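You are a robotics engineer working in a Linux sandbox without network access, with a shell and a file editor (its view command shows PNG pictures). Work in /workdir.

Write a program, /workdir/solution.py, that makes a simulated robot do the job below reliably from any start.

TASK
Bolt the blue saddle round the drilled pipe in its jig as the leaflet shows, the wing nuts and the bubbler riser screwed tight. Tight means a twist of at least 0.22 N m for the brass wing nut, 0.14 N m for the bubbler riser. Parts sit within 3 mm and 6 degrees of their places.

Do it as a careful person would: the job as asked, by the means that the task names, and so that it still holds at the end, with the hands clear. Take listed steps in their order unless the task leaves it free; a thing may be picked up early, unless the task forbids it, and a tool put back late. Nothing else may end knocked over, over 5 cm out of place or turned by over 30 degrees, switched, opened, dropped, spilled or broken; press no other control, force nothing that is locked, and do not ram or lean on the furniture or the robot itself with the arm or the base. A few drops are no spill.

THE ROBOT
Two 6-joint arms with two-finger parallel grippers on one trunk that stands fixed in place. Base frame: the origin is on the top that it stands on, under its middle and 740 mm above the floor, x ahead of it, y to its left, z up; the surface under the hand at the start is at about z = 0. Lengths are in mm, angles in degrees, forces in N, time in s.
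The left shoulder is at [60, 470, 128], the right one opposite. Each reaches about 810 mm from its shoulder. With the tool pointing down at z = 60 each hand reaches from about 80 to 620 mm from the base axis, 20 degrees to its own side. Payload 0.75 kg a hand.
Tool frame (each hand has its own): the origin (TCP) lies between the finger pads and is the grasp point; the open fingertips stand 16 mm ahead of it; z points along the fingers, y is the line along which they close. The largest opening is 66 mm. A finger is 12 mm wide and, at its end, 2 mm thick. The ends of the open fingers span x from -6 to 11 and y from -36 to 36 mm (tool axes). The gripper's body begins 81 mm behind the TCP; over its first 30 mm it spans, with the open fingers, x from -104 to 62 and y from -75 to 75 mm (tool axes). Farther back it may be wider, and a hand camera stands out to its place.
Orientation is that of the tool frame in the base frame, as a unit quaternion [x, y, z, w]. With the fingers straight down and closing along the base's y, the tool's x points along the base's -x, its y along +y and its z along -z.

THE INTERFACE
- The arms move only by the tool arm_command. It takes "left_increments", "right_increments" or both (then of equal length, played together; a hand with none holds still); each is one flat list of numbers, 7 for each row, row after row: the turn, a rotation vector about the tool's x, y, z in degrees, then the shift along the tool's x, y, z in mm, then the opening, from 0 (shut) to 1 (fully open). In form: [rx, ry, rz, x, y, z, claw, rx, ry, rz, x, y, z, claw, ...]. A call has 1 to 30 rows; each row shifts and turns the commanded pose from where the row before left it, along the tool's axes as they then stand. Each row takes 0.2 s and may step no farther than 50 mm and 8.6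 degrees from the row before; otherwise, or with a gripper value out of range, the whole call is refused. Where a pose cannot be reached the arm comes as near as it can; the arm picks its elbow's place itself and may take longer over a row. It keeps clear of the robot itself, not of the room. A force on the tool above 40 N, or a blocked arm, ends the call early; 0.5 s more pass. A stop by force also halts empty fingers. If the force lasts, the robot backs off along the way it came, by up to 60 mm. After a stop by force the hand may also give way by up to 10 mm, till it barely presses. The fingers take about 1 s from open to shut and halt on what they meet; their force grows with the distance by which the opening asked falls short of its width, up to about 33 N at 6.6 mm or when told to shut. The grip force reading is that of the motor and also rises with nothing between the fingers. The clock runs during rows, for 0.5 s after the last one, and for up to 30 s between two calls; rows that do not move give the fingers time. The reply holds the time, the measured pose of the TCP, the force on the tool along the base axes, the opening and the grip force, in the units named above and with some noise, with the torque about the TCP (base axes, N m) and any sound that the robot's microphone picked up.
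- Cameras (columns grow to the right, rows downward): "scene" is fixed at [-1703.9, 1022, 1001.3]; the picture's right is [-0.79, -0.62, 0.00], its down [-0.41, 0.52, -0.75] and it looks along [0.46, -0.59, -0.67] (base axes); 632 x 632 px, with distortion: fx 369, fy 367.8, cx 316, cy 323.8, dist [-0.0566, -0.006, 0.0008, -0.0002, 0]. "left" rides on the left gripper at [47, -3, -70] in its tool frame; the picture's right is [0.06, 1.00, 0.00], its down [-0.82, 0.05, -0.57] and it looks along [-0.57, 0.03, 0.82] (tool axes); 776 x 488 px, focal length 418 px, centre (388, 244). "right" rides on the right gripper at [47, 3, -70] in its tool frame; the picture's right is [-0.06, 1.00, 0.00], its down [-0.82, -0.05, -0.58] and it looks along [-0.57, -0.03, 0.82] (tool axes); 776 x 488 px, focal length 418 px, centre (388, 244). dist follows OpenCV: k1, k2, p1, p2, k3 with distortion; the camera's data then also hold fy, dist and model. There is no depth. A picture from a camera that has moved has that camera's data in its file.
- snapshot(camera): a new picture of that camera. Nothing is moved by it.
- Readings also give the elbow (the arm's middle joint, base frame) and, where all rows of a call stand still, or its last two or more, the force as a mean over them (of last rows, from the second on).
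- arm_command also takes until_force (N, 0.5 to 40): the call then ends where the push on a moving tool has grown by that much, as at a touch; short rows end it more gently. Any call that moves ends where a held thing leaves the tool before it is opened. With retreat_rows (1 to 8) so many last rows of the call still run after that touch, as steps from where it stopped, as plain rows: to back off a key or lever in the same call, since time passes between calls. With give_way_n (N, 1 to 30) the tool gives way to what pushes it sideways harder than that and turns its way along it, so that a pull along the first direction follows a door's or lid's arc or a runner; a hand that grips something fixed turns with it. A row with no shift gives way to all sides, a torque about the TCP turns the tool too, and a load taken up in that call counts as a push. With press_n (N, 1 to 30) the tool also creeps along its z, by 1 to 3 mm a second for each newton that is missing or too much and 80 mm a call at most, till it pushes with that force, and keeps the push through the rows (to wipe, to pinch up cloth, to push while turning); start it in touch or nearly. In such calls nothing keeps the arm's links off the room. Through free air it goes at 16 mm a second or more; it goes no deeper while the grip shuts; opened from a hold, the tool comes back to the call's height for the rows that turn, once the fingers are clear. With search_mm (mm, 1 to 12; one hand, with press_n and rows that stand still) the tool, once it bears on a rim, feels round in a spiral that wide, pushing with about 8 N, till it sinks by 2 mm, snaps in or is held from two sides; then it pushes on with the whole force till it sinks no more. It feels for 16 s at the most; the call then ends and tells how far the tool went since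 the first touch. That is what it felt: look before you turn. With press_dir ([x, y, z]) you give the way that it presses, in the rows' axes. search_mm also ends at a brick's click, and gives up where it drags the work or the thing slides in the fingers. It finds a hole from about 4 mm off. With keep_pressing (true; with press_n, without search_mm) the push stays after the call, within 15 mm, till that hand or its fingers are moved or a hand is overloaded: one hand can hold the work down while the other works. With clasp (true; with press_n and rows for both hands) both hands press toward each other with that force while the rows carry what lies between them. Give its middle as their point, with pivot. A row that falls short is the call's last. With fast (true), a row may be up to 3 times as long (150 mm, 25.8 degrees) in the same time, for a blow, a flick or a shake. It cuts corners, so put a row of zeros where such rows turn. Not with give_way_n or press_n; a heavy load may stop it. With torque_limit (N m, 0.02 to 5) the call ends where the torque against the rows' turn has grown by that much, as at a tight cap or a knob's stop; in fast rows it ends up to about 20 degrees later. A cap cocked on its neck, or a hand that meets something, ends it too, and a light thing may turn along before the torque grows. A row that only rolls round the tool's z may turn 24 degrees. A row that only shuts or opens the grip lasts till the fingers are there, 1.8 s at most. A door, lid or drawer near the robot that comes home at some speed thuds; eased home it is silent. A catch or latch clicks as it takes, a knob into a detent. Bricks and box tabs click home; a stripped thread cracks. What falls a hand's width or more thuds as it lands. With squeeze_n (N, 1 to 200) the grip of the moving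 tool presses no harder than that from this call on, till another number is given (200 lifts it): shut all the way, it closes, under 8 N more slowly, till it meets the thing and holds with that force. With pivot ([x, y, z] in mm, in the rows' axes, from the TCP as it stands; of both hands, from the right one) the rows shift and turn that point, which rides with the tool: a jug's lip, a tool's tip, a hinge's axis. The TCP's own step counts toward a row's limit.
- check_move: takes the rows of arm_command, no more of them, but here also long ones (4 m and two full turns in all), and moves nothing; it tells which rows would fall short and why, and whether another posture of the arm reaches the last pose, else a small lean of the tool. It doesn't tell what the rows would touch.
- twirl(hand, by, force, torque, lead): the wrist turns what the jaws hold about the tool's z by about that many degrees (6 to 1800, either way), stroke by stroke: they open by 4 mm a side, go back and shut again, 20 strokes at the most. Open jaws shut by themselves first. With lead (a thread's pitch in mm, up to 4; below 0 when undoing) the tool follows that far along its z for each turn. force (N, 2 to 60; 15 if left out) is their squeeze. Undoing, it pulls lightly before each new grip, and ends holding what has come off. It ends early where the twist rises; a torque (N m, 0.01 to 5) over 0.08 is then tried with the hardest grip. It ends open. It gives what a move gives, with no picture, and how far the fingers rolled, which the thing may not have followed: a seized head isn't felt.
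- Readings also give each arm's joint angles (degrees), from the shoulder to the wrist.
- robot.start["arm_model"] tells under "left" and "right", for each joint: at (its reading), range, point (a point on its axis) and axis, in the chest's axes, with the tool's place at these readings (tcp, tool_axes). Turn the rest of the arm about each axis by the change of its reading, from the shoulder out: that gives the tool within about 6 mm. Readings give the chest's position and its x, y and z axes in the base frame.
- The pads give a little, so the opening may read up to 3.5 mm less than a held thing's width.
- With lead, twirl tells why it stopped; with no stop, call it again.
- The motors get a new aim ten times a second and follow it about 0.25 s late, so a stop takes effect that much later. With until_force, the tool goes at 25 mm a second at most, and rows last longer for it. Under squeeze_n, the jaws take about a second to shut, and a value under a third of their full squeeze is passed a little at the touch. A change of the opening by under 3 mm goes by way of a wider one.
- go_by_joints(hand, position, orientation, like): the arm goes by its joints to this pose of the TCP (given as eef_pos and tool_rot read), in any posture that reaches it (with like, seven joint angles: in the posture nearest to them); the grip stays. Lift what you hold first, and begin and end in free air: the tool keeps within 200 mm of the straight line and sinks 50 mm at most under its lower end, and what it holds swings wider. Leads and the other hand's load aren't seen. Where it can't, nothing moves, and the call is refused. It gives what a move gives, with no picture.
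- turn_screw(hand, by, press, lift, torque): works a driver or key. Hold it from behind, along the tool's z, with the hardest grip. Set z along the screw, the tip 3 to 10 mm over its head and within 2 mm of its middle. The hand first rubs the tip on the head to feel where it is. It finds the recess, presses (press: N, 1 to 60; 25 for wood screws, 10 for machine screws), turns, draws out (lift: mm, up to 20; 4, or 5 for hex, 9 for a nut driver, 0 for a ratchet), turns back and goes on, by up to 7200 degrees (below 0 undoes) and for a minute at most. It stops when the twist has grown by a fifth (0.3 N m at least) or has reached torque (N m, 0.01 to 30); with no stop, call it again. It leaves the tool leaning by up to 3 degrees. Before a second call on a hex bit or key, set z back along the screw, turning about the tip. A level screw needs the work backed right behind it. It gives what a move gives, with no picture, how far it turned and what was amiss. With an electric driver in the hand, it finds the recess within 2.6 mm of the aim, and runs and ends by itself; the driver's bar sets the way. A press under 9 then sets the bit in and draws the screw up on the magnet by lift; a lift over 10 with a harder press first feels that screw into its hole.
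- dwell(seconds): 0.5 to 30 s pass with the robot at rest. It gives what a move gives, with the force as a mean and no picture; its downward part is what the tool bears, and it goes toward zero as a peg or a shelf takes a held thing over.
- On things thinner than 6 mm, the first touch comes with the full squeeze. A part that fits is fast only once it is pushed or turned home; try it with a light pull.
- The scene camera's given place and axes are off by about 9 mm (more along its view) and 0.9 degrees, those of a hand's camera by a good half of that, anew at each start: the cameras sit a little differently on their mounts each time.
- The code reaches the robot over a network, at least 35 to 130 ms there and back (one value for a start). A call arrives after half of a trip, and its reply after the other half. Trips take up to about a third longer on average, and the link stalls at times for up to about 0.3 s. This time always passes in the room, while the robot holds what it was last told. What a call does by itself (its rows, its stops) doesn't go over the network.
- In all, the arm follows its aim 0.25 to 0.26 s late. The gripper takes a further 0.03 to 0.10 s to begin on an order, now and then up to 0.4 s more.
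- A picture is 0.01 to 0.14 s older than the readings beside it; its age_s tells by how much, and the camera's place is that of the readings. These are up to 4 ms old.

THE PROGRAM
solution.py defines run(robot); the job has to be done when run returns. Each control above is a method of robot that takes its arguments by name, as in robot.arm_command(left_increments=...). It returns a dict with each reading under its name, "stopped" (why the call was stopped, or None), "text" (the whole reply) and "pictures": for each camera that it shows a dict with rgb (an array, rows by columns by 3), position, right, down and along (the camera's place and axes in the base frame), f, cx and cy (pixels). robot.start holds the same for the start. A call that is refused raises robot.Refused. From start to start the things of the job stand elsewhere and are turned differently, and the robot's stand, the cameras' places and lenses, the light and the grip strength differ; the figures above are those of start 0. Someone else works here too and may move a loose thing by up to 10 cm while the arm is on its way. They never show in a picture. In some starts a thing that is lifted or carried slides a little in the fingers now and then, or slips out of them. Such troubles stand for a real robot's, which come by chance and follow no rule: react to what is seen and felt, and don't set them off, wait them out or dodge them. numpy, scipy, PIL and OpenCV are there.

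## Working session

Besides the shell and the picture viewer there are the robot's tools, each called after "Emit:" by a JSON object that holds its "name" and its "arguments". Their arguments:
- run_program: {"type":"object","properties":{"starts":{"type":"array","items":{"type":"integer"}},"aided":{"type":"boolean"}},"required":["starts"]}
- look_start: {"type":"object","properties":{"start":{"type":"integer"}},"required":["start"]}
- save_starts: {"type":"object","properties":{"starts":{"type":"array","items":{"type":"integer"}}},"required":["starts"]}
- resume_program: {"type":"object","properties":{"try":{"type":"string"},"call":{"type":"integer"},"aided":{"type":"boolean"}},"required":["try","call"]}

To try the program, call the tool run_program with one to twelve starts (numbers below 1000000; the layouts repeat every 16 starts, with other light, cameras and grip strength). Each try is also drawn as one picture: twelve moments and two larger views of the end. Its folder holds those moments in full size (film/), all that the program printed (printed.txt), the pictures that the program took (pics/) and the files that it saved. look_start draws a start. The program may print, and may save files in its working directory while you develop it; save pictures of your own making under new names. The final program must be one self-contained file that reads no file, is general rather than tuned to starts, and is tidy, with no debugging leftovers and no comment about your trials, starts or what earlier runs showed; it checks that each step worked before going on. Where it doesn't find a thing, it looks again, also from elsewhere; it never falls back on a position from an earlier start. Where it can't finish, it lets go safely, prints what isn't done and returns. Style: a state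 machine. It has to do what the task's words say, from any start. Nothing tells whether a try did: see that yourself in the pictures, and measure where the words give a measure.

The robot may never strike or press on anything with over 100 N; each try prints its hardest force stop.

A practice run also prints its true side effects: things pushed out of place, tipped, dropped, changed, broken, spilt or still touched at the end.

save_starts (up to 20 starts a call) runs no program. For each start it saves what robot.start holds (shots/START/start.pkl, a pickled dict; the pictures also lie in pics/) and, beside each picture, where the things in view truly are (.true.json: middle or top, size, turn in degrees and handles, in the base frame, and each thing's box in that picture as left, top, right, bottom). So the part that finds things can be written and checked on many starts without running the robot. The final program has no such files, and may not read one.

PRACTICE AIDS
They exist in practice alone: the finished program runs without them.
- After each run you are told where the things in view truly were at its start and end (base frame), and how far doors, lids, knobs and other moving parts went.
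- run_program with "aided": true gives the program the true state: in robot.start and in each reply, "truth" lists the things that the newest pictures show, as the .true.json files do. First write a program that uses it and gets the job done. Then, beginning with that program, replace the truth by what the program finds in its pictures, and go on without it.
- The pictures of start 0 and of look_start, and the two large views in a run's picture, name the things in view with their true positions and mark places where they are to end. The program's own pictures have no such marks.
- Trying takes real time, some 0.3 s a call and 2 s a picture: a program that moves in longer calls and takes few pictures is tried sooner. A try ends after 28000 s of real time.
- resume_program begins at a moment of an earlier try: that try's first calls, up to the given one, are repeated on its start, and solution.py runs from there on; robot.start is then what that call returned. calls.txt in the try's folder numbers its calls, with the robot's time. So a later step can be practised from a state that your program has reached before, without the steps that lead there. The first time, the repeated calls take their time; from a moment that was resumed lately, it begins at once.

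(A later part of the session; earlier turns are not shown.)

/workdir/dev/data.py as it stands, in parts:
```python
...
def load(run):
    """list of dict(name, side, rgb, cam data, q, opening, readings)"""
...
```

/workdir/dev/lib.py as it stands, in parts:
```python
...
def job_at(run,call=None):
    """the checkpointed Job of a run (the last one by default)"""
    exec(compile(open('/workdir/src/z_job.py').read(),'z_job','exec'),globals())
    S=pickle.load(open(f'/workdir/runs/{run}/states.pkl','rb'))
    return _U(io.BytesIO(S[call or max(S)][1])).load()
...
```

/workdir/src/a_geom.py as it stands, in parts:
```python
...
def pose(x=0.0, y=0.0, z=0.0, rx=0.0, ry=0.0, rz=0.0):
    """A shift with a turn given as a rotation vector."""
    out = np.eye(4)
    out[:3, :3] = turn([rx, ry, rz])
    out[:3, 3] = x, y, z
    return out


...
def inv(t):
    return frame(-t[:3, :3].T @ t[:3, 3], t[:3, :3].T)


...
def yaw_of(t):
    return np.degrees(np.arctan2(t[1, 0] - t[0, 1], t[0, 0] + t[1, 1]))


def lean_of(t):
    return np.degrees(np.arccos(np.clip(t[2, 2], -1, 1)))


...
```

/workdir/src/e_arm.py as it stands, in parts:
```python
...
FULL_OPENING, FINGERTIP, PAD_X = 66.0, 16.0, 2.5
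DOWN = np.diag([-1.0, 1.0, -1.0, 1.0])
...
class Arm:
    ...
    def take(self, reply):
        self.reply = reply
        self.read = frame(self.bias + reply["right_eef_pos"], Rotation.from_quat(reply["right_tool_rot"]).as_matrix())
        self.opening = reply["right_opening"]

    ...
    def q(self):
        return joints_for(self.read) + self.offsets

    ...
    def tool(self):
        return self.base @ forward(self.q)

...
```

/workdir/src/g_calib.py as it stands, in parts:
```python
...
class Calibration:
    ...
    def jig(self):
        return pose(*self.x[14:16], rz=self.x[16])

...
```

```bash
cd /workdir; cat src/e_arm.py; sed -n 1,40p src/c_view.py
```

```text
# ---------------------------------------------------------------- the arm

FULL_OPENING, FINGERTIP, PAD_X = 66.0, 16.0, 2.5
DOWN = np.diag([-1.0, 1.0, -1.0, 1.0])


class Trouble(Exception):
    """A step did not work out."""


class Barred(Trouble):
    """There is no free way to a pose; nothing has moved."""


def finger_solids(opening):
    """Both fingers in the tool frame: the tapered blades first, then their knuckles."""
    blades, knuckles = [], []
    for side in (-1, 1):
        rings = []
        for z, back, front, inner, outer in ((-42.0, -22.6, 20.1, 5.9, 27.4), (15.95, -1.2, 8.9, -0.1, 1.3)):
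            y0, y1 = sorted(side * (opening / 2 + y) for y in (inner, outer))
            rings.append([(back, y0, z), (front, y0, z), (front, y1, z), (back, y1, z)])
        blades.append(Solid(rings, lines={0: 0.0}))
        knuckles.append(block(-25, 25.5, side * (opening / 2 + 6), side * (opening / 2 + 45), -55, -42, trust=0))
    return blades + knuckles


@cache
def hand_solids(opening):
    """The fingers, their slides, the camera, the gripper's body and the wrist."""
    return finger_solids(opening) + [
        block(-25, 25.5, -opening / 2 - 45, opening / 2 + 45, -81, -55), block(35, 80, -24, 24, -110, -56),
        block(-35, 62, -75, 75, -130, -81), block(-104, 62, -32, 32, -160, -81), block(-45, 45, -45, 45, -250, -160)]


class Arm:
    """The right arm. Poses given to it and taken from it are true ones: the calibration is applied here.

    The joints stick, so each is commanded past its goal by a lead that depends on the way it moves.
    """

    def __init__(self, robot):
        self.robot = robot
        self.offsets, self.mount, self.base = np.zeros(6), CAMERA_MOUNT, np.eye(4)
        camera = self.camera_as_read(robot.start["pictures"]["right"])
        self.bias = (camera @ inv(CAMERA_MOUNT))[:3, 3] - robot.start["right_eef_pos"]
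        self.take(robot.start)
        self.command, self.claw = self.read, self.opening
        self.learned = np.zeros((2, 6))

    @staticmethod
    def camera_as_read(data):
        u, _, v = np.linalg.svd(np.array([data["right"], data["down"], data["along"]], float).T)
        return frame(data["position"], u @ v)

    def take(self, reply):
        self.reply = reply
        self.read = frame(self.bias + reply["right_eef_pos"], Rotation.from_quat(reply["right_tool_rot"]).as_matrix())
        self.opening = reply["right_opening"]

    @property
    def q(self):
        return joints_for(self.read) + self.offsets

    @property
    def tool(self):
        return self.base @ forward(self.q)

    def joints(self, tool):
        return joints_for(inv(self.base) @ tool)

    def look(self):
        """A picture is a little older than its readings, so the arm is given time to come to rest."""
        time.sleep(0.2)
        data = self.robot.snapshot(camera="right")["pictures"]["right"]
        self.read = self.camera_as_read(data) @ inv(CAMERA_MOUNT)
        return self.develop(data, self.opening)

    def develop(self, data, opening):
        picture = Picture(data)
        picture.q_read = joints_for(self.camera_as_read(data) @ inv(CAMERA_MOUNT))
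        picture.opening = opening
        self.register(picture)
        return picture

    def register(self, picture, margin=4):
        """Give the picture its true pose and mark what the fingers cover."""
        picture.tool = self.base @ forward(picture.q_read + self.offsets)
        picture.camera = picture.tool @ self.mount
        picture.view = inv(picture.camera)
        mask = np.zeros(picture.blind.shape, np.uint8)
        for solid in finger_solids(picture.opening):
            corners = picture.project(apply(inv(self.mount), solid.rings.reshape(-1, 3)))
            cv2.fillConvexPoly(mask, cv2.convexHull(np.rint(corners).astype(np.int32)), 1)
        picture.set_blind(cv2.dilate(mask, cv2.getStructuringElement(cv2.MORPH_ELLIPSE, (2 * margin + 1,) * 2)) > 0)

    def lead(self, q, way):
        reach = (306 * np.sin(np.radians(q[1] + 11.3)) + FOREARM * np.sin(np.radians(q[1] + q[2]))) / 100
        rising = np.array([0.2, 0.0, 0.2, 0.05, 0.05, 0.2]) + self.learned[1]
        falling = np.array([-0.2, min(-0.4, 0.6 - 0.45 * reach), -0.65, -0.05, -0.05, -0.2]) + self.learned[0]
        return np.where(way > 0, rising, falling)

    def path(self, start, goal, step, swing):
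        """Evenly spaced poses up to goal; the roll goes the way that stays within the wrist's range."""
        tip = swing_to(start[:3, 2], goal[:3, 2])
        roll = yaw_of((turn(tip) @ start[:3, :3]).T @ goal[:3, :3])
        wrist = joints_for(goal)[5] - joints_for(start)[5]
        roll = wrist + wrap(roll - wrist)
        shift = goal[:3, 3] - start[:3, 3]
        count = max(1, int(np.ceil(max(norm(shift) / step, np.hypot(norm(tip), roll) / swing))))
        return [frame(start[:3, 3] + k * shift, turn(k * tip) @ start[:3, :3] @ turn([0, 0, k * roll]))
                for k in np.arange(1, count + 1) / count]

    def arc(self, start, goal, step, swing):
        """Poses up to goal with all joints turning evenly."""
        a, b = self.joints(start), self.joints(goal)
        count = 1 + int(max(1.2 * norm(goal[:3, 3] - start[:3, 3]) / step, norm((b - a) * [1, 1, 1, 1, 1, 0.4]) / swing))
        return [self.base @ forward(a + k * (b - a)) for k in np.arange(1, count + 1) / count]

    def strain(self, tool):
        """How awkward a pose is for the arm; infinite if it cannot be held."""
        q = self.joints(tool)
        span = norm(tool[:3, 3] - HAND * tool[:3, 2] - SHOULDER)
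        if span > 600 or q[4] < 12 or (q < JOINT_LOW + 4).any() or (q > JOINT_HIGH - 4).any():
            return np.inf
        return (max(span - 550, 0) / 25) ** 2 + (q[5] / 170) ** 4

    def allows(self, tool):
        """Whether the robot would take the hand to a pose; near its own body it may not."""
        if norm(tool[:2, 3] - SHOULDER[:2]) > 270 and norm(tool[:2, 3]) > 220:
            return True
        way = [*self.arc(self.tool, pose(z=100) @ tool, 150, 25), tool]
        commands = [self.command] + [forward(self.joints(t) - self.offsets) for t in way]
        steps = [six(inv(a) @ b) for a, b in zip(commands, commands[1:])]
        try:
            reply = self.robot.check_move(right_increments=[float(v) for step in steps for v in (*step[3:], *step[:3], 1)])
        except self.robot.Refused:
            return True
        return f" {len(steps)} (row" not in reply["text"]

    def send(self, commands, claw=None, hold=0, **options):
        """Play commanded poses, given as they would be read. Tells whether the arm got through them.
        The robot stops where a thing leaves the fingers; if they are not meant to hold it, the move is taken up again."""
        self.claw = self.claw if claw is None else claw
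        grip = float(np.clip(self.claw / FULL_OPENING, 0, 1))
        longer = 3 if options.get("fast") else 1
        rows, aims = [], []
        for command in commands:
            step = six(inv(self.command) @ command)
            pieces = int(max(norm(step[:3]) / 49.0, norm(step[3:]) / 8.4) / longer) + 1
            for k in range(pieces, 0, -1):
                step = six(inv(self.command) @ command) / k
                step = np.r_[step[:3].round(1), step[3:].round(2)]
                rows.append([*step[3:], *step[:3], grip])
                self.command = self.command @ pose(*step)
                aims.append(self.command)
        rows += [[0.0] * 6 + [grip]] * hold
        for first in range(0, len(rows), 30):
            self.take(self.robot.arm_command(
                right_increments=[float(v) for row in rows[first:first + 30] for v in row], **options))
            if self.reply["stopped"] or "out of reach" in self.reply["text"]:
                self.command = self.read
                parted = re.search(r"row (\d+).*left the tool", str(self.reply["stopped"]))
                return bool(parted and grip) and self.send(aims[first + int(parted[1]) - 1:], None, hold, **options)
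        return True

    def follow(self, poses, claw=None, hold=0, learn=True, slack=0.12, **options):
        """Go through true poses, leading each joint by its friction."""
        at, aim = self.q, joints_for(self.command) + self.offsets
        way, turned_at, commands = np.zeros(6), at, []
        for target in poses:
            q = self.joints(target)
            moving = np.abs(q - at) > slack
            turned_at = np.where(moving & (np.sign(q - at) != way), at, turned_at)
            way, at = np.where(moving, np.sign(q - at), way), np.where(moving, q, at)
            aim = np.where(moving, q + self.lead(q, way), aim)
            commands.append(forward(np.clip(aim - self.offsets, JOINT_LOW + 0.5, JOINT_HIGH - 0.5)))
        done = self.send(commands, claw, hold, **options)
        if done and learn:
            for j in np.flatnonzero(np.abs(at - turned_at) > 0.6):
                miss = np.clip(at[j] - self.q[j], -0.6, 0.6)
                self.learned[:, j] += miss * np.where([way[j] < 0, way[j] > 0], 0.5, 0.15)
            self.learned = np.clip(self.learned, -1.2, 1.2)
        return done

    def move(self, *goals, step=40.0, swing=7.5, **how):
        poses, start = [], self.tool
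        for goal in goals:
            poses += self.path(start, goal, step, swing)
            start = goal
        return self.follow(poses, **how)

    def levers(self, point):
        """Where a point of the tool is, and how it goes for each degree of the three big joints."""
        q = self.q
        return slopes(lambda big: apply(self.base @ forward(np.r_[big, q[3:]]), point), q[:3])

    def idle(self):
        """The command under which none of the three big joints is about to slip."""
        q = self.q
        return np.r_[(q + (self.lead(q, 1) + self.lead(q, -1)) / 2)[:3], (joints_for(self.command) + self.offsets)[3:]]

    def creep(self, change, rows=2, **options):
        """Turn some joints by a little, while the others stay stuck where they are."""
        q, way = self.q, np.sign(change)
        aim = joints_for(self.command) + self.offsets
        edge = q + self.lead(q, way) - 0.08 * way
        aim = np.where(way, way * np.maximum(way * aim, way * edge) + change, self.idle())
        step = gap(forward(aim - self.offsets), self.command)
        return self.send([nudged(self.command, step * np.sqrt(k / rows)) for k in range(1, rows + 1)], **options)

    def line_up(self, point, target, above, within, height=0.8, tries=16):
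        """Creep until a point of the tool stands above a target, such that the shoulder alone can take it there.
        The joints slip by fits, so the longer it takes, the less exact it has to be."""
        for ease in 1 + 1.5 * (np.arange(tries) / tries) ** 2:
            at, levers = self.levers(point)
            shear = np.eye(3)
            shear[:2, 2] = -levers[:2, 1] / levers[2, 1]
            miss, levers = shear @ (target - at) + [0, 0, above], shear @ levers
            if norm(miss[:2]) < ease * within and abs(miss[2]) < ease * height:
                return True
            change = np.zeros(6)
            change[[0, 2]] = np.linalg.solve(levers[:2, ::2], miss[:2])
            change[[0, 2]] *= np.abs(change[[0, 2]]) * norm(levers[:2, ::2].T) > 0.65 * within
            rise = miss[2] - levers[2] @ change[:3]
            change[1] = rise / levers[2, 1] * (abs(rise) > 0.7 * height)
            if not self.creep(np.sign(change) * np.clip(0.8 * np.abs(change), 0.05, 1.0)):
                break
        return False

    def sink(self, depth, point, **options):
        """Lower a point of the tool by turning the shoulder alone."""
        return self.creep(np.eye(6)[1] * (0.08 - depth / self.levers(point)[1][2, 1]), 2 + int(abs(depth) / 2), **options)

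    def resync(self, command=None):
        """Give the command outright, since the robot may have changed it. For free air only."""
        self.command = forward(self.idle() - self.offsets) if command is None else command
        try:
            self.take(self.robot.go_by_joints(
                hand="right", position=(self.command[:3, 3] - self.bias).tolist(), like=self.reply["right_joint angles"],
                orientation=Rotation.from_matrix(self.command[:3, :3]).as_quat().tolist()))
        except self.robot.Refused:
            print('  refused resync')  #dbg
            self.command = self.read if command is None else command
# ---------------------------------------------------------------- pictures and edge fitting

OPPONENT = np.array([[0.35, 0.45, 0.20], [1.10, -1.10, 0.0], [-0.45, -0.45, 0.90]], np.float32)


class Picture:
    """One picture of a hand camera; 'blind' marks the pixels that the fingers cover."""

    def __init__(self, data):
        self.rgb = np.ascontiguousarray(data["rgb"][..., :3])
        self.height, self.width = self.rgb.shape[:2]
        self.f = float(data["f"])
        self.centre = np.array([data["cx"], data["cy"]], float) - 0.5
        self.colour = self.smooth @ OPPONENT.T
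        self.set_blind(np.zeros((self.height, self.width), bool))

    @property
    def smooth(self):
        return cv2.GaussianBlur(self.rgb.astype(np.float32), (0, 0), 0.7)

    def set_blind(self, mask):
        self.blind, self._bins = mask, {}

    def project(self, points):
        return points[..., :2] / np.maximum(points[..., 2:], 1.0) * self.f + self.centre

    def ray(self, pixel):
        pixel = np.asarray(pixel, float)
        return np.concatenate([(pixel - self.centre) / self.f, np.ones(pixel.shape[:-1] + (1,))], -1)

    def look_up(self, image, pixels):
        u = np.clip(np.rint(pixels[..., 0]), 0, self.width - 1).astype(int)
        v = np.clip(np.rint(pixels[..., 1]), 0, self.height - 1).astype(int)
        return image[v, u]

    def shows(self, pixels, margin=3):
        inside = ((pixels >= margin) & (pixels < [self.width - margin, self.height - margin])).all(-1)
        return inside & ~self.look_up(self.blind, pixels)

    def silhouette(self, bodies, margin=0):
```

```bash
cd /workdir/dev; cat t71.py; cat lib.py | head -80; ls ../runs/030_start49/pics | wc -l; grep -n "==" ../runs/030_start49/out.txt | tail -22
```

```text
from lib import *
import lib,sys
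run=sys.argv[1];a,b=int(sys.argv[2]),int(sys.argv[3])
V,L=load('/workdir/runs/'+run)
for i in range(a,b):
    n,kw,r=L[i]
    if n=='snapshot': print(i,'snap');continue
    k={x:y for x,y in kw.items() if x not in('right_increments','like','hand','orientation')}
    rows=np.reshape(kw.get('right_increments',[]),(-1,7))
    print(i,n,len(rows),{x:(np.round(y,1) if x=="position" else y) for x,y in k.items()},r['time_s'],r['right_eef_pos'],r['right_joint angles'],r['right_wrist_force'],r['right_opening'],[l[:200] for l in r['text'].split('\n') if not l.startswith(('left_','right_','chest','time'))] if len(sys.argv)>4 else '')
    if len(sys.argv)>5: print(rows)
import glob,sys,os
sys.path.insert(0,'/workdir/dev')
for _f in sorted(glob.glob('/workdir/src/[a-y]_*.py')): exec(compile(open(_f).read(),_f,'exec'))
from data import *
from sheet import sheet
np.set_printoptions(suppress=True,linewidth=170,precision=2)
def pic(v):
    d=dict(v['cam']);d['rgb']=cv2.imread(v['file'])[...,::-1]
    return Picture(d)
def draw(p,items,scale=2,box=None,pad=15,gain=1.0,spacing=3):
    """items: (mesh,t)"""
    im=cv2.resize(np.clip(p.rgb[...,::-1]*float(gain),0,255).astype(np.uint8),None,fx=scale,fy=scale,interpolation=cv2.INTER_CUBIC);allp=[]
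    for k,(m,t) in enumerate(items):
        o=Outline(p,m,t,[it for j,it in enumerate(items) if j!=k],spacing)
        if not len(o.points): continue
        px,_=o.place(t)
        if k==0: allp.append(px)
        for u in (px+.5)*scale-.5: cv2.circle(im,(int(round(u[0]*8)),int(round(u[1]*8))),6,[(0,0,255),(255,0,255),(0,255,255),(255,255,0)][k%4],-1,cv2.LINE_AA,3)
    if box=='auto' and allp:
        a=np.concatenate(allp);box=[*np.maximum(a.min(0)-pad,0),*(a.max(0)+pad)]
    if box is not None and box!='auto':
        b=[max(0,int(x*scale)) for x in box];im=im[b[1]:b[3],b[0]:b[2]]
    return im
def shape_ba(build,P,free,pics,ts,reaches=(3,2,1.5,1,1,1),pose_info=None,others=None,sig=1.0,spacing=3):
    """ts: poses of the object in each camera; each is refined freely (with a weak prior)."""
    P=dict(P);ts=list(ts);n=len(free);P0=dict(P);t0=list(ts)
    for reach in reaches:
        M=build(P);dM=[(build({**P,k:P[k]+.01}).points-M.points)/.01 for k in free]
        H=np.eye(n)/sig**2;g=np.array([P0[k]-P[k] for k in free])/sig**2;blocks=[];rms=[]
        for j,(p,t) in enumerate(zip(pics,ts)):
            o=Outline(p,M,t,others[j] if others else (),spacing)
            if len(o.points)<5: blocks.append(None);continue
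            px,nr=o.place(t);off,cl=p.edges_near(px,nr,reach)
            f=lambda pts,tt:(p.project(apply(tt,pts))*nr).sum(1)
            b,Jp=slopes(lambda x:f(o.points,nudged(t,x)),np.zeros(6))
            e=M.ends[o.edges]
            Js=np.stack([(f(o.points+.01*(d[e[:,0]]*(1-o.share)+d[e[:,1]]*o.share),t)-b)/.01 for d in dM],1)
            w=o.weights*cl/(1+(off/(.55*reach))**2);rms.append(np.sqrt((w*off**2).sum()/w.sum()))
            I=np.eye(6)*.01 if pose_info is None else pose_info
            A=Jp.T@(Jp*w[:,None])+I;B=Jp.T@(Js*w[:,None]);c=Jp.T@(w*off)+I@gap(t0[j],t)
            H+=Js.T@(Js*w[:,None])-B.T@np.linalg.solve(A,B);g+=Js.T@(w*off)-B.T@np.linalg.solve(A,c);blocks.append((A,B,c))
        d=np.linalg.solve(H,g)
        for k,x in zip(free,d): P[k]+=x
        ts=[t if b is None else nudged(t,np.linalg.solve(b[0],b[2]-b[1]@d)) for t,b in zip(ts,blocks)]
    print('rms',round(np.mean(rms),3),{k:round(float(P[k]),2) for k in P})
    return P,ts
def dark_blind(p):
    p.blind=cv2.dilate(cv2.morphologyEx((p.smooth.max(2)-p.smooth.min(2)<12).astype(np.uint8)*(p.smooth.max(2)<75),cv2.MORPH_OPEN,np.ones((15,15))),np.ones((9,9)))>0
    return p
def offline(run,x=None):
    """registered pictures of a run, the calibration and all truth seen"""
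    V,L=load(run)
    if x is None: x=pickle.load(open(run+'/cal.pkl','rb'))
    A=Arm.__new__(Arm);A.offsets,A.mount,A.base=Calibration.chain(x);C=Calibration(A);C.x=x
    P=[A.develop(dict(v['cam'],rgb=cv2.imread(v['file'])[...,::-1]),v['opening']) for v in V if v['side']=='right']
    T={}
    for n,k,r in L:
        for o in r.get('truth') or []: T.setdefault((o['name'],*np.round(o['centre'][:2],-1)),o)
    return A,C,P,list(T.values())
import io
class _Log: pass
class _U(pickle.Unpickler):
    def persistent_load(s,k): return globals().get('Trouble' if k[1]=='Gone' else k[1])
    def find_class(s,m,n): return globals()[n] if n in globals() and not m.startswith(('numpy','builtins')) else super().find_class(m,n)
def truth(n): return ''
def checkpoint(*a): pass
def job_at(run,call=None):
    """the checkpointed Job of a run (the last one by default)"""
    exec(compile(open('/workdir/src/z_job.py').read(),'z_job','exec'),globals())
    S=pickle.load(open(f'/workdir/runs/{run}/states.pkl','rb'))
    return _U(io.BytesIO(S[call or max(S)][1])).load()
def shots(run,J,ids):
    V,L=load('/workdir/runs/'+run);out=[]
    for i in ids:
        v=V[i];p=J.hand.arm.develop(dict(v['cam'],rgb=cv2.imread(v['file'])[...,::-1]),v['opening']);p.truth=v['truth'] or [];p.index=i;out.append(p)
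    return out
def crop(p,point,mm,items=(),size=350,gain=1.0,spacing=4,label=''):
    c=apply(p.view,point);u=p.project(c);r=mm*p.f/max(c[2],10)
    im=draw(p,[(t.mesh,p.view@t.pose) for t in items],4,gain=gain,spacing=spacing)
    M=np.array([[size/8/r,0,-(u[0]-r)*size/2/r],[0,size/8/r,-(u[1]-r)*size/2/r]])
338
214:== choose washer @ call 352 shot 90
241:== choose wing nut @ call 381 shot 97
263:== choose wing nut @ call 418 shot 105
283:== choose wing nut @ call 459 shot 111
288:== choose wing nut @ call 462 shot 112
298:== choose wing nut @ call 477 shot 113
308:== choose wing nut @ call 492 shot 114
318:== choose wing nut @ call 507 shot 115
328:== choose wing nut @ call 522 shot 116
365:== choose wing nut @ call 561 shot 117
380:== choose wing nut @ call 577 shot 118
452:== choose wing nut @ call 655 shot 121
461:== choose wing nut @ call 670 shot 124
495:== choose wing nut @ call 705 shot 125
504:== choose wing nut @ call 720 shot 128
518:== choose bubbler riser @ call 740 shot 131
531:== choose bubbler riser @ call 757 shot 134
534:== choose bubbler riser @ call 757 shot 134
551:== choose bubbler riser @ call 797 shot 144
568:== choose bubbler riser @ call 838 shot 154
591:== choose bubbler riser @ call 897 shot 166
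595:== choose  @ call 897 shot 166
```

```bash
cd /workdir/dev; cat > t100.py <<'EOF'
"""RUN call a b : fork position relative to the true nut"""
from lib import *
import lib,sys
run=sys.argv[1];J=job_at(run,int(sys.argv[2]));a,b=int(sys.argv[3]),int(sys.argv[4])
V,L=load('/workdir/runs/'+run);A=J.hand.arm
fork=inv(pose(z=14.5) @ DOWN @ pose(-3, 0, -FINGERTIP))
for i in range(a,b):
    n,kw,r=L[i]
    if 'right_eef_pos' not in r or n=='snapshot': print(i,n);continue
    A.take(r);t=inv(J.hand.jig.pose)@A.tool@fork
    rows=np.reshape(kw.get('right_increments',[]),(-1,7))
    nuts=[(o['centre'],o['yaw'],o['tilt']) for o in r.get('truth') or [] if 'nut' in o['name']]
    print(i,n[:3],len(rows),round(A.q[5]),t[:3,3].round(1),round(yaw_of(t)),round(lean_of(t),1),r['right_wrist_force'],r['right_wrist_torque'],r['right_opening'],r['right_finger_force'],nuts,r.get('sound') or '')
EOF
python3 t100.py 030_start49 522 524 562 | cut -c1-210
```

```text
524 go_ 0 -98 [41.4 -0.8 80.4] 143 0.2 [0.5, 0.7, 1.7] [0.02, 0.06, 0.01] 34.2 0.1 [([260.0, -190.0, 68.0], -24.0, 0)] 
525 snapshot
526 arm 2 -102 [40.6 -1.  71. ] 147 0.1 [0.6, 0.9, 1.6] [-0.02, 0.01, -0.07] 15.8 0.0 [([340.0, -190.0, 68.0], -33.0, 0)] 
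527 arm 2 -102 [40.6 -0.9 57.5] 147 0.0 [1.2, 1.2, 1.9] [-0.06, 0.0, -0.05] 15.8 0.0 [([340.0, -190.0, 68.0], -33.0, 0)] 
528 arm 30 125 [40.5  0.1 55.4] -80 0.2 [3.5, 4.3, -0.1] [-0.01, 0.02, 0.09] 16.5 1.2 [([340.0, -190.0, 68.0], 144.0, 0)] 
529 arm 15 -98 [40.4 -0.1 55.9] 143 0.1 [0.7, 1.1, 1.4] [-0.01, 0.09, -0.04] 16.0 0.0 [([340.0, -190.0, 68.0], 144.0, 0)] 
530 arm 29 55 [41.4  0.3 56.7] -10 0.4 [-1.1, -0.9, -0.2] [-0.02, -0.05, 0.07] 16.3 4.6 [([340.0, -190.0, 68.0], 35.0, 1)] 
531 arm 3 55 [40.4  7.3 57.7] -10 1.2 [1.2, 4.0, -0.3] [0.04, 0.02, -0.09] 14.6 0.1 [([340.0, -190.0, 68.0], 20.0, 1)] 
532 arm 2 55 [40.4  7.4 57.8] -10 1.2 [0.7, 3.5, -1.0] [0.13, -0.06, -0.08] 14.9 0.1 [([340.0, -190.0, 68.0], 20.0, 1)] 
533 arm 3 62 [42.3 -0.6 61.9] -18 0.9 [2.9, 4.7, -0.3] [0.05, -0.07, 0.08] 16.1 1.3 [([340.0, -190.0, 68.0], 20.0, 1)] 
534 arm 3 66 [39.8 -1.  61.8] -22 0.4 [0.8, 0.4, 1.3] [0.01, -0.04, 0.07] 15.6 0.0 [([340.0, -190.0, 68.0], 20.0, 1)] 
535 arm 3 70 [39.  -1.  60.2] -25 0.4 [0.9, 0.6, 1.9] [-0.08, 0.1, 0.05] 15.7 0.0 [([340.0, -190.0, 68.0], 20.0, 1)] 
536 arm 3 74 [38.8 -1.  59.7] -29 0.4 [-0.7, -0.8, 7.5] [-0.06, 0.16, 0.27] 16.2 1.8 [([340.0, -190.0, 68.0], 20.0, 1)] 
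537 arm 3 78 [38.4 -0.9 60.1] -33 0.4 [-4.7, -5.1, 1.4] [-0.12, 0.1, 0.33] 16.3 2.7 [([340.0, -190.0, 68.0], 18.0, 1)] 
538 arm 3 82 [38.4 -0.6 60.2] -37 0.3 [-6.0, -5.5, 1.3] [0.03, 0.08, 0.41] 16.5 3.0 [([341.0, -189.0, 68.0], 14.0, 2)] 
539 arm 3 86 [38.6 -1.2 60. ] -41 0.2 [-2.6, -2.0, 3.3] [0.0, -0.05, 0.05] 15.7 0.0 [([341.0, -189.0, 68.0], 11.0, 2)] 
540 arm 3 90 [38.7 -2.2 59.8] -46 0.3 [-1.7, -0.7, 2.5] [-0.07, 0.07, 0.08] 15.6 0.1 [([341.0, -189.0, 68.0], 11.0, 2)] 
541 arm 3 94 [39.5 -2.8 58.3] -50 0.3 [-1.3, 0.3, 2.9] [-0.09, 0.05, 0.12] 15.1 0.2 [([341.0, -189.0, 68.0], 11.0, 2)] 
542 arm 3 98 [39.6 -3.4 58.4] -54 0.4 [-2.6, -2.1, 0.4] [0.04, -0.01, 0.04] 15.7 0.0 [([341.0, -189.0, 68.0], 11.0, 2)] 
543 arm 3 102 [39.9 -3.8 58.4] -58 0.5 [-1.4, -3.1, 2.9] [-0.06, 0.1, 0.07] 16.1 0.4 [([341.0, -189.0, 68.0], 11.0, 2)] 
544 arm 3 107 [39.9 -4.4 58. ] -62 0.7 [-1.0, -3.3, 2.4] [-0.06, 0.1, 0.11] 16.0 1.1 [([341.0, -189.0, 68.0], 11.0, 2)] 
545 arm 3 110 [40.4 -5.1 58.3] -65 0.6 [-0.3, -2.5, 3.6] [-0.12, 0.08, 0.15] 16.0 2.3 [([341.0, -189.0, 68.0], 11.0, 2)] 
546 arm 3 114 [40.5 -5.7 58. ] -69 0.7 [-2.5, -4.6, 3.7] [-0.05, 0.06, 0.17] 16.2 2.6 [([341.0, -189.0, 68.0], 11.0, 2)] 
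547 arm 3 118 [40.6 -6.6 58.2] -73 0.9 [-2.4, -4.2, 4.4] [-0.06, 0.1, 0.19] 16.2 2.0 [([341.0, -189.0, 68.0], 11.0, 3)] 
548 arm 3 122 [40.8 -7.1 58.3] -78 1.0 [-2.4, -5.1, 5.9] [-0.05, 0.13, 0.17] 16.2 2.7 [([341.0, -189.0, 68.0], 11.0, 3)] 
549 arm 3 126 [41.5 -7.5 58.7] -82 0.9 [-3.0, -4.5, 5.6] [-0.08, 0.22, 0.13] 16.3 2.8 [([342.0, -189.0, 68.0], 11.0, 5)] 
550 arm 3 130 [41.7 -8.  58.7] -86 1.0 [-4.1, -7.5, 3.9] [0.02, 0.09, 0.16] 16.4 2.0 [([342.0, -188.0, 68.0], 10.0, 5)] 
551 arm 3 134 [41.8 -8.5 59.1] -90 1.0 [-1.3, -5.5, 8.3] [-0.07, 0.21, 0.18] 16.4 1.6 [([343.0, -188.0, 69.0], 10.0, 6)] 
552 arm 3 138 [42.1 -8.9 59.6] -94 1.0 [-1.7, -5.5, 7.8] [-0.08, 0.2, 0.19] 16.3 1.3 [([343.0, -188.0, 69.0], 10.0, 7)] 
553 arm 3 142 [42.3 -9.2 60. ] -98 0.9 [-1.2, -5.6, 9.2] [-0.07, 0.21, 0.15] 15.9 1.8 [([344.0, -188.0, 69.0], 11.0, 8)] 
554 arm 3 146 [42.8 -9.6 60.7] -102 1.0 [-2.0, -7.0, 10.0] [-0.06, 0.27, 0.16] 15.8 0.8 [([344.0, -187.0, 69.0], 11.0, 10)] 
555 arm 3 150 [43.5 -9.4 61.2] -106 0.9 [-2.1, -7.6, 10.9] [0.06, 0.23, 0.13] 15.6 0.9 [([345.0, -187.0, 69.0], 11.0, 12)] 
556 arm 3 154 [44.  -9.4 61.3] -110 0.8 [-1.7, -6.4, 9.7] [0.05, 0.12, 0.17] 15.5 0.0 [([346.0, -186.0, 69.0], 11.0, 14)] 
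557 arm 3 158 [44.3 -9.5 61.7] -114 0.8 [-2.5, -7.9, 9.0] [0.07, 0.12, 0.15] 15.7 0.0 [([347.0, -186.0, 70.0], 11.0, 15)] 
558 arm 3 162 [45.1 -9.1 62.3] -118 0.8 [-0.3, -6.3, 8.0] [-0.06, 0.18, 0.08] 15.6 0.0 [([348.0, -185.0, 69.0], 11.0, 18)] 
559 arm 3 166 [45.4 -9.5 61.6] -122 0.9 [0.6, -5.5, 7.0] [0.07, 0.18, 0.14] 15.0 0.1 [([348.0, -185.0, 69.0], 10.0, 18)] 
560 arm 3 146 [46.8 -8.7 61.1] -102 0.9 [-2.8, -8.0, 1.1] [-0.15, 0.04, 0.03] 19.0 0.1 [([345.0, -186.0, 70.0], 10.0, 12)] 
561 arm 5 131 [42.3 -1.2 87. ] -86 1.0 [0.4, 0.0, -2.3] [0.0, -0.05, -0.02] 19.1 0.1 [([339.0, -190.0, 72.0], 9.0, 2)] 
```

```bash
cd /workdir/dev; python3 t71.py 030_start49 530 536 1 1 | cut -c1-420 | grep -v "^ \[.*8\.[0-9]* .*0\.24\]" ; python3 t100.py 030_start49 561 565 572 | cut -c1-210;  python3 t100.py 030_start49 577 584 600 | cut -c1-210
```

```text
530 arm_command 29 {'torque_limit': 0.22, 'fast': np.False_} 818.7 [345.7, -192.4, 88.1] [45.0, 13.0, 0.0, 100.5, -1.8, 67.2, 53.5] [-1.1, -0.9, -0.2] 16.3 ["right joints allow a turn about the tool's z of: [120.0, -230.0]", 'stopped in row 21 (right hand): the torque grew by the amount asked; the commanded pose is now the measured one']
[[-0.24 -0.02  4.51 -0.1   0.8  -0.    0.24]
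 [-0.24 -0.02  4.5  -0.1   0.9  -0.    0.24]
 [ 1.35 -0.07  7.98  0.3  -7.4  -6.6   0.24]
 [-0.23  0.04  7.94 -0.1   0.2   1.6   0.24]
 [ 0.18 -0.06  7.93 -0.2  -1.   -0.9   0.24]
 [-0.11  0.06  7.92  0.    0.    0.9   0.24]
 [ 0.03 -0.03  7.92 -0.2  -0.4  -0.8   0.24]
 [ 0.    0.    7.91 -0.    0.   -0.    0.24]
 [ 0.    0.    7.9  -0.   -0.   -0.    0.24]
 [ 0.    0.    7.89 -0.   -0.   -0.    0.24]
 [ 0.   -0.    7.9  -0.    0.   -0.    0.24]
 [ 0.   -0.    7.89 -0.    0.   -0.    0.24]
 [ 0.    0.    7.9  -0.   -0.    0.    0.24]
 [ 0.    0.    7.89 -0.   -0.    0.    0.24]
 [ 0.8   0.97  7.87  5.7  -3.9   6.    0.24]
 [-0.   -0.    7.92 -0.   -0.    0.    0.24]
 [-0.91 -0.62  7.94  0.   -0.4  -7.9   0.24]
 [ 0.07  0.03  7.93  0.3  -1.    0.1   0.24]
 [-0.   -0.    7.95  0.1   0.   -0.    0.24]
 [ 0.08 -0.    7.95  0.1  -1.1   0.1   0.24]
 [-0.15  0.01  7.95  0.    0.6  -0.    0.24]
 [ 0.08 -0.01  7.97 -0.2  -1.1   0.1   0.24]
 [-0.   -0.    7.98  0.   -0.   -0.    0.24]
 [ 0.06 -0.04  7.98 -0.4  -0.9   0.1   0.24]]
531 arm_command 3 {} 819.5 [344.5, -185.9, 89.0] [45.6, 13.0, 0.0, 100.2, -1.3, 66.6, 53.9] [1.2, 4.0, -0.3] 14.6 ["right joints allow a turn about the tool's z of: [120.0, -220.0]", 'stopped in row 2 (right hand): the held thing left the tool; the commanded pose is now the measured one']
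[[ 0.33  0.62  4.15  2.6  -1.5   1.3   0.24]
 [ 0.    0.    0.    0.    0.    0.    0.24]
 [ 0.    0.    0.    0.    0.    0.    0.24]]
532 arm_command 2 {} 820.4 [344.5, -185.8, 89.1] [45.6, 13.0, 0.0, 100.2, -1.3, 66.6, 53.9] [0.7, 3.5, -1.0] 14.9 ["right joints allow a turn about the tool's z of: [120.0, -220.0]"]
[[0.   0.   0.   0.   0.   0.   0.24]
 [0.   0.   0.   0.   0.   0.   0.24]]
533 arm_command 3 {} 821.5 [346.3, -193.9, 93.3] [44.9, 12.1, 0.0, 100.6, -1.9, 67.4, 60.7] [2.9, 4.7, -0.3] 16.1 ["right joints allow a turn about the tool's z of: [110.0, -230.0]"]
[[ 0.22 -0.38  8.21 -2.1  -8.8  -8.    0.24]
 [ 0.    0.    0.    0.    0.    0.    0.24]
 [ 0.    0.    0.    0.    0.    0.    0.24]]
534 arm_command 3 {} 822.7 [344.0, -194.4, 93.2] [45.0, 12.1, 0.0, 100.6, -1.9, 67.9, 64.8] [0.8, 0.4, 1.3] 15.6 ["right joints allow a turn about the tool's z of: [110.0, -240.0]"]
[[0.85 0.8  3.73 3.9  1.1  7.6  0.24]
 [0.   0.   0.   0.   0.   0.   0.24]
 [0.   0.   0.   0.   0.   0.   0.24]]
535 arm_command 3 {} 823.9 [343.1, -194.6, 91.5] [45.0, 12.1, 0.0, 101.0, -1.7, 67.5, 68.3] [0.9, 0.6, 1.9] 15.7 ["right joints allow a turn about the tool's z of: [100.0, -240.0]"]
[[-0.43 -0.17  3.99 -0.6   1.3   0.    0.24]
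 [ 0.    0.    0.    0.    0.    0.    0.24]
 [ 0.    0.    0.    0.    0.    0.    0.24]]
565 arm 2 -102 [-41.6  -1.   70.5] 157 0.3 [-0.9, 0.9, 1.8] [-0.09, 0.02, -0.05] 16.0 0.1 [([259.0, -190.0, 69.0], -23.0, 2)] 
566 arm 2 -102 [-39.3  -0.3  57.6] 157 0.1 [0.6, 0.3, 1.8] [-0.01, 0.07, 0.02] 16.0 0.1 [([259.0, -190.0, 69.0], -23.0, 2)] 
567 arm 29 -49 [-37.9  -0.1  57.3] 104 0.6 [1.1, 1.0, 0.8] [-0.06, 0.02, -0.04] 14.4 0.6 [([259.0, -189.0, 69.0], -34.0, 2)] 
568 arm 3 -45 [-40.9   0.3  57.4] 99 0.4 [0.9, 2.5, 0.6] [0.0, 0.03, 0.21] 17.4 8.2 [([259.0, -190.0, 69.0], -34.0, 2)] 
569 arm 3 -41 [-40.7   1.1  57.2] 96 0.1 [-0.8, 0.8, 2.6] [-0.11, -0.05, 0.32] 17.4 7.8 [([259.0, -189.0, 69.0], -36.0, 2)] 
570 arm 3 -37 [-40.8   1.   57.3] 92 0.1 [-1.6, -1.6, 1.7] [0.03, -0.07, 0.44] 17.4 8.4 [([259.0, -189.0, 69.0], -40.0, 2)] 
571 arm 3 -34 [-41.1   0.9  57.3] 88 0.1 [-1.4, 0.0, -0.7] [0.08, -0.07, 0.41] 17.4 8.2 [([259.0, -189.0, 69.0], -44.0, 2)] 
584 arm 7 -70 [ 45.6  -6.6 125.7] 115 0.5 [-2.9, -2.8, -1.6] [0.02, -0.06, -0.02] 66.0 0.0 [([339.0, -189.0, 71.0], 9.0, 2)] 
585 go_ 0 -70 [ 45.6  -6.6 125.8] 115 0.5 [-3.0, -3.0, -2.0] [0.05, -0.03, -0.05] 66.0 0.0 [([339.0, -189.0, 71.0], 9.0, 2)] 
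586 snapshot
587 arm 11 -144 [39.1 -1.7 72.7] -171 0.1 [0.6, 0.8, 1.7] [-0.06, 0.04, -0.04] 15.6 0.0 [([339.0, -189.0, 71.0], 9.0, 2)] 
588 arm 2 -144 [39.7 -1.  58.3] -171 0.1 [-0.1, 0.2, 2.7] [-0.01, 0.02, -0.05] 15.6 0.1 [([339.0, -189.0, 71.0], 9.0, 2)] 
589 arm 12 -89 [39.8  1.2 60.7] 135 0.2 [0.3, 0.9, 0.1] [-0.01, -0.01, 0.03] 14.2 0.0 [([339.0, -189.0, 71.0], -16.0, 2)] 
590 arm 3 -86 [38.8  0.7 57.2] 132 0.1 [1.1, 2.8, 0.3] [0.07, -0.03, 0.06] 16.1 0.0 [([339.0, -189.0, 71.0], -16.0, 2)] 
591 arm 3 -82 [40.   1.7 60.8] 127 0.2 [-0.9, -1.5, -1.3] [0.03, -0.04, 0.06] 16.1 0.1 [([339.0, -190.0, 71.0], -16.0, 2)] 
592 arm 3 -78 [40.3  0.9 58.4] 124 0.4 [1.7, 2.3, 0.7] [0.0, 0.07, 0.05] 16.1 0.0 [([339.0, -189.0, 71.0], -16.0, 2)] 
593 arm 3 -74 [42.9  1.3 63.6] 119 0.4 [-1.7, -2.2, -0.3] [0.07, -0.05, 0.02] 16.1 0.1 [([339.0, -190.0, 72.0], -16.0, 2)] 
594 arm 3 -70 [43.2  1.7 62.7] 116 0.6 [1.9, 1.7, 1.8] [-0.06, 0.0, 0.05] 16.1 0.1 [([339.0, -190.0, 72.0], -16.0, 2)] 
595 arm 3 -66 [43.5  1.4 62.5] 111 0.7 [3.0, 0.8, 1.8] [-0.02, -0.08, 0.09] 16.2 0.1 [([339.0, -190.0, 71.0], -16.0, 2)] 
596 arm 3 -62 [43.6  1.8 62.3] 107 1.0 [2.5, 0.0, 1.9] [0.08, -0.1, 0.1] 16.3 0.1 [([339.0, -190.0, 72.0], -16.0, 2)] 
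597 arm 3 -58 [43.1  1.3 62.2] 104 0.8 [4.4, 2.6, 1.7] [0.08, -0.08, 0.1] 16.2 0.1 [([339.0, -191.0, 72.0], -16.0, 2)] 
598 arm 3 -54 [42.9  1.2 62.3] 100 0.9 [6.7, 4.2, 1.7] [-0.04, -0.01, 0.07] 16.2 0.8 [([339.0, -191.0, 72.0], -16.0, 3)] 
599 arm 3 -51 [42.8  1.7 62.3] 96 0.9 [6.9, 5.2, 0.4] [0.02, -0.05, 0.15] 16.7 1.4 [([339.0, -191.0, 72.0], -16.0, 3)] 
```

```bash
cd /workdir/dev; cat > t101.py <<'EOF'
from lib import *
import lib,sys
for run in sys.argv[1:]:
    S=pickle.load(open(f'/workdir/runs/{run}/states.pkl','rb'));ks=sorted(S)
    print(run)
    for k in ks[1::max(len(ks)//6,1)]:
        J=job_at(run,k);l=J.hand.arm.learned
        print('  ',k,S[k][0][7:].ljust(18),'fall',l[0],'rise',l[1],'band',l[1]-l[0])
EOF
python3 t101.py 030_start49 030_start35 030_start39 030_start43 | cut -c1-200; ls /workdir/runs | tail -30 | tr '\n' ' '
```

```text
030_start49
   72 bolt               fall [ 0.   -0.27 -0.46  0.01 -0.16 -0.11] rise [-0.12 -0.36 -0.16  0.17 -0.11 -0.06] band [-0.12 -0.08  0.29  0.15  0.05  0.04]
   181 grommet            fall [-0.06 -0.34 -0.4   0.03 -0.36 -0.18] rise [-0.35 -0.68  0.02  0.23  0.07 -0.01] band [-0.29 -0.33  0.42  0.2   0.43  0.17]
   352 washer             fall [ 0.02 -0.36 -0.18 -0.19 -0.17  0.14] rise [ 0.03 -0.27 -0.08 -0.06 -0.08  0.2 ] band [0.01 0.08 0.1  0.13 0.09 0.06]
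   477 wing nut           fall [-0.03 -0.2  -0.49 -0.15 -0.03 -0.18] rise [-0.02 -0.15 -0.33  0.11  0.21 -0.13] band [0.02 0.05 0.16 0.26 0.24 0.06]
   577 wing nut           fall [ 0.04 -0.19 -0.42 -0.15 -0.28 -0.  ] rise [-0.01 -0.11 -0.12  0.11  0.13 -0.07] band [-0.05  0.08  0.31  0.26  0.41 -0.07]
   740 bubbler riser      fall [ 0.09 -0.44 -0.28 -0.15 -0.15 -0.06] rise [ 0.02 -0.23 -0.07  0.11  0.08  0.08] band [-0.07  0.21  0.21  0.26  0.23  0.14]
030_start35
   66 bolt               fall [-0.15 -0.36 -0.24 -0.1  -0.38 -0.15] rise [-0.01 -0.44  0.05  0.09 -0.04 -0.16] band [ 0.14 -0.08  0.3   0.19  0.33 -0.01]
   318 bolt               fall [-0.04 -0.39 -0.31  0.01 -0.18 -0.02] rise [ 0.   -0.22 -0.11 -0.02 -0.07  0.3 ] band [ 0.04  0.17  0.2  -0.03  0.1   0.33]
   447 grommet            fall [-0.11 -0.31 -0.5   0.08 -0.13 -0.26] rise [ 0.09 -0.25 -0.28  0.18  0.08 -0.09] band [0.21 0.06 0.21 0.1  0.22 0.16]
   597 grommet            fall [-0.19 -0.17 -0.36 -0.16 -0.13 -0.08] rise [-0.03 -0.24 -0.08 -0.01  0.27 -0.05] band [ 0.15 -0.07  0.28  0.15  0.4   0.03]
   808 saddle outlet      fall [-0.15 -0.31 -0.46 -0.18 -0.02  0.09] rise [ 0.08 -0.26 -0.15  0.03  0.18  0.18] band [0.24 0.05 0.31 0.21 0.2  0.09]
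   960 wing nut           fall [-0.01 -0.16 -0.54 -0.11  0.06 -0.06] rise [ 0.1  -0.32 -0.28  0.15  0.28  0.09] band [ 0.11 -0.15  0.26  0.26  0.22  0.15]
   1060                    fall [ 0.04 -0.27 -0.64 -0.08 -0.19 -0.24] rise [ 0.17 -0.08 -0.15  0.14  0.28  0.3 ] band [0.13 0.19 0.49 0.22 0.47 0.55]
030_start39
   74 bolt               fall [-0.05 -0.4  -0.25 -0.18 -0.18 -0.14] rise [ 0.16 -0.16 -0.2   0.06 -0.14  0.11] band [0.21 0.24 0.06 0.24 0.04 0.25]
   186 grommet            fall [-0.02 -0.31 -0.56 -0.04  0.01 -0.08] rise [ 0.   -0.39 -0.24  0.15  0.16  0.07] band [ 0.02 -0.09  0.32  0.19  0.15  0.15]
   322 saddle outlet      fall [-0.18 -0.37 -0.37  0.05  0.04 -0.32] rise [ 0.04 -0.22 -0.3   0.3   0.34  0.19] band [0.22 0.15 0.07 0.25 0.3  0.5 ]
   450 saddle outlet      fall [-0.03 -0.31 -0.52 -0.38 -0.05 -0.06] rise [ 0.1  -0.25 -0.39 -0.03  0.18  0.04] band [0.14 0.06 0.13 0.34 0.23 0.1 ]
   601 washer             fall [-0.17 -0.43 -0.31 -0.3   0.03  0.05] rise [ 0.01 -0.34 -0.33  0.    0.08  0.25] band [ 0.18  0.09 -0.02  0.31  0.05  0.21]
   704 bubbler riser      fall [ 0.02 -0.41 -0.3   0.1  -0.13  0.03] rise [ 0.11 -0.15 -0.21  0.13  0.17 -0.  ] band [ 0.1   0.26  0.08  0.03  0.3  -0.03]
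030_start43
   79 bolt               fall [-0.02 -0.39 -0.4   0.    0.22 -0.09] rise [-0.02 -0.28 -0.51  0.21  0.07  0.11] band [ 0.01  0.11 -0.11  0.21 -0.16  0.21]
   179 grommet            fall [ 0.11 -0.54 -0.2  -0.24 -0.09 -0.01] rise [ 0.08 -0.31 -0.17  0.16 -0.13  0.33] band [-0.03  0.23  0.04  0.4  -0.04  0.34]
   257 washer             fall [ 0.09 -0.38 -0.4   0.01 -0.04 -0.16] rise [-0.07 -0.32 -0.17  0.22  0.12  0.  ] band [-0.16  0.07  0.24  0.22  0.16  0.16]
   348 wing nut           fall [ 0.04 -0.31 -0.46 -0.13 -0.14 -0.35] rise [-0.07 -0.32 -0.11  0.16  0.25  0.16] band [-0.1  -0.02  0.36  0.29  0.39  0.51]
   398 wing nut           fall [-0.08 -0.25 -0.45 -0.27 -0.15 -0.07] rise [ 0.05 -0.36 -0.12 -0.08  0.17  0.1 ] band [ 0.13 -0.11  0.34  0.18  0.31  0.17]
   579 wing nut           fall [-0.15 -0.25 -0.48  0.05 -0.13 -0.21] rise [-0.05 -0.14 -0.3   0.12  0.13  0.16] band [0.11 0.11 0.18 0.08 0.26 0.36]
   638 bubbler riser      fall [-0.12 -0.27 -0.33  0.24  0.2  -0.27] rise [-0.03  0.12 -0.19  0.41  0.23  0.07] band [0.08 0.4  0.14 0.17 0.03 0.34]
   727                    fall [-0.08  0.19 -0.23  0.22 -0.07 -0.1 ] rise [-0.14 -0.05 -0.21  0.4   0.14  0.28] band [-0.06 -0.24  0.01  0.18  0.21  0.38]
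024_start37 025_start26 025_start28 025_start30 025_start31 026_start16 026_start18 026_start20 026_start41 026_start42 026_start53 027_start20 028_start32 028_start34 028_start36 028_start46 028_start57 028_start69 029_start35 029_start38 029_start39 029_start43 029_start49 029_start58 030_start35 030_start38 030_start39 030_start43 030_start49 030_start58 
```

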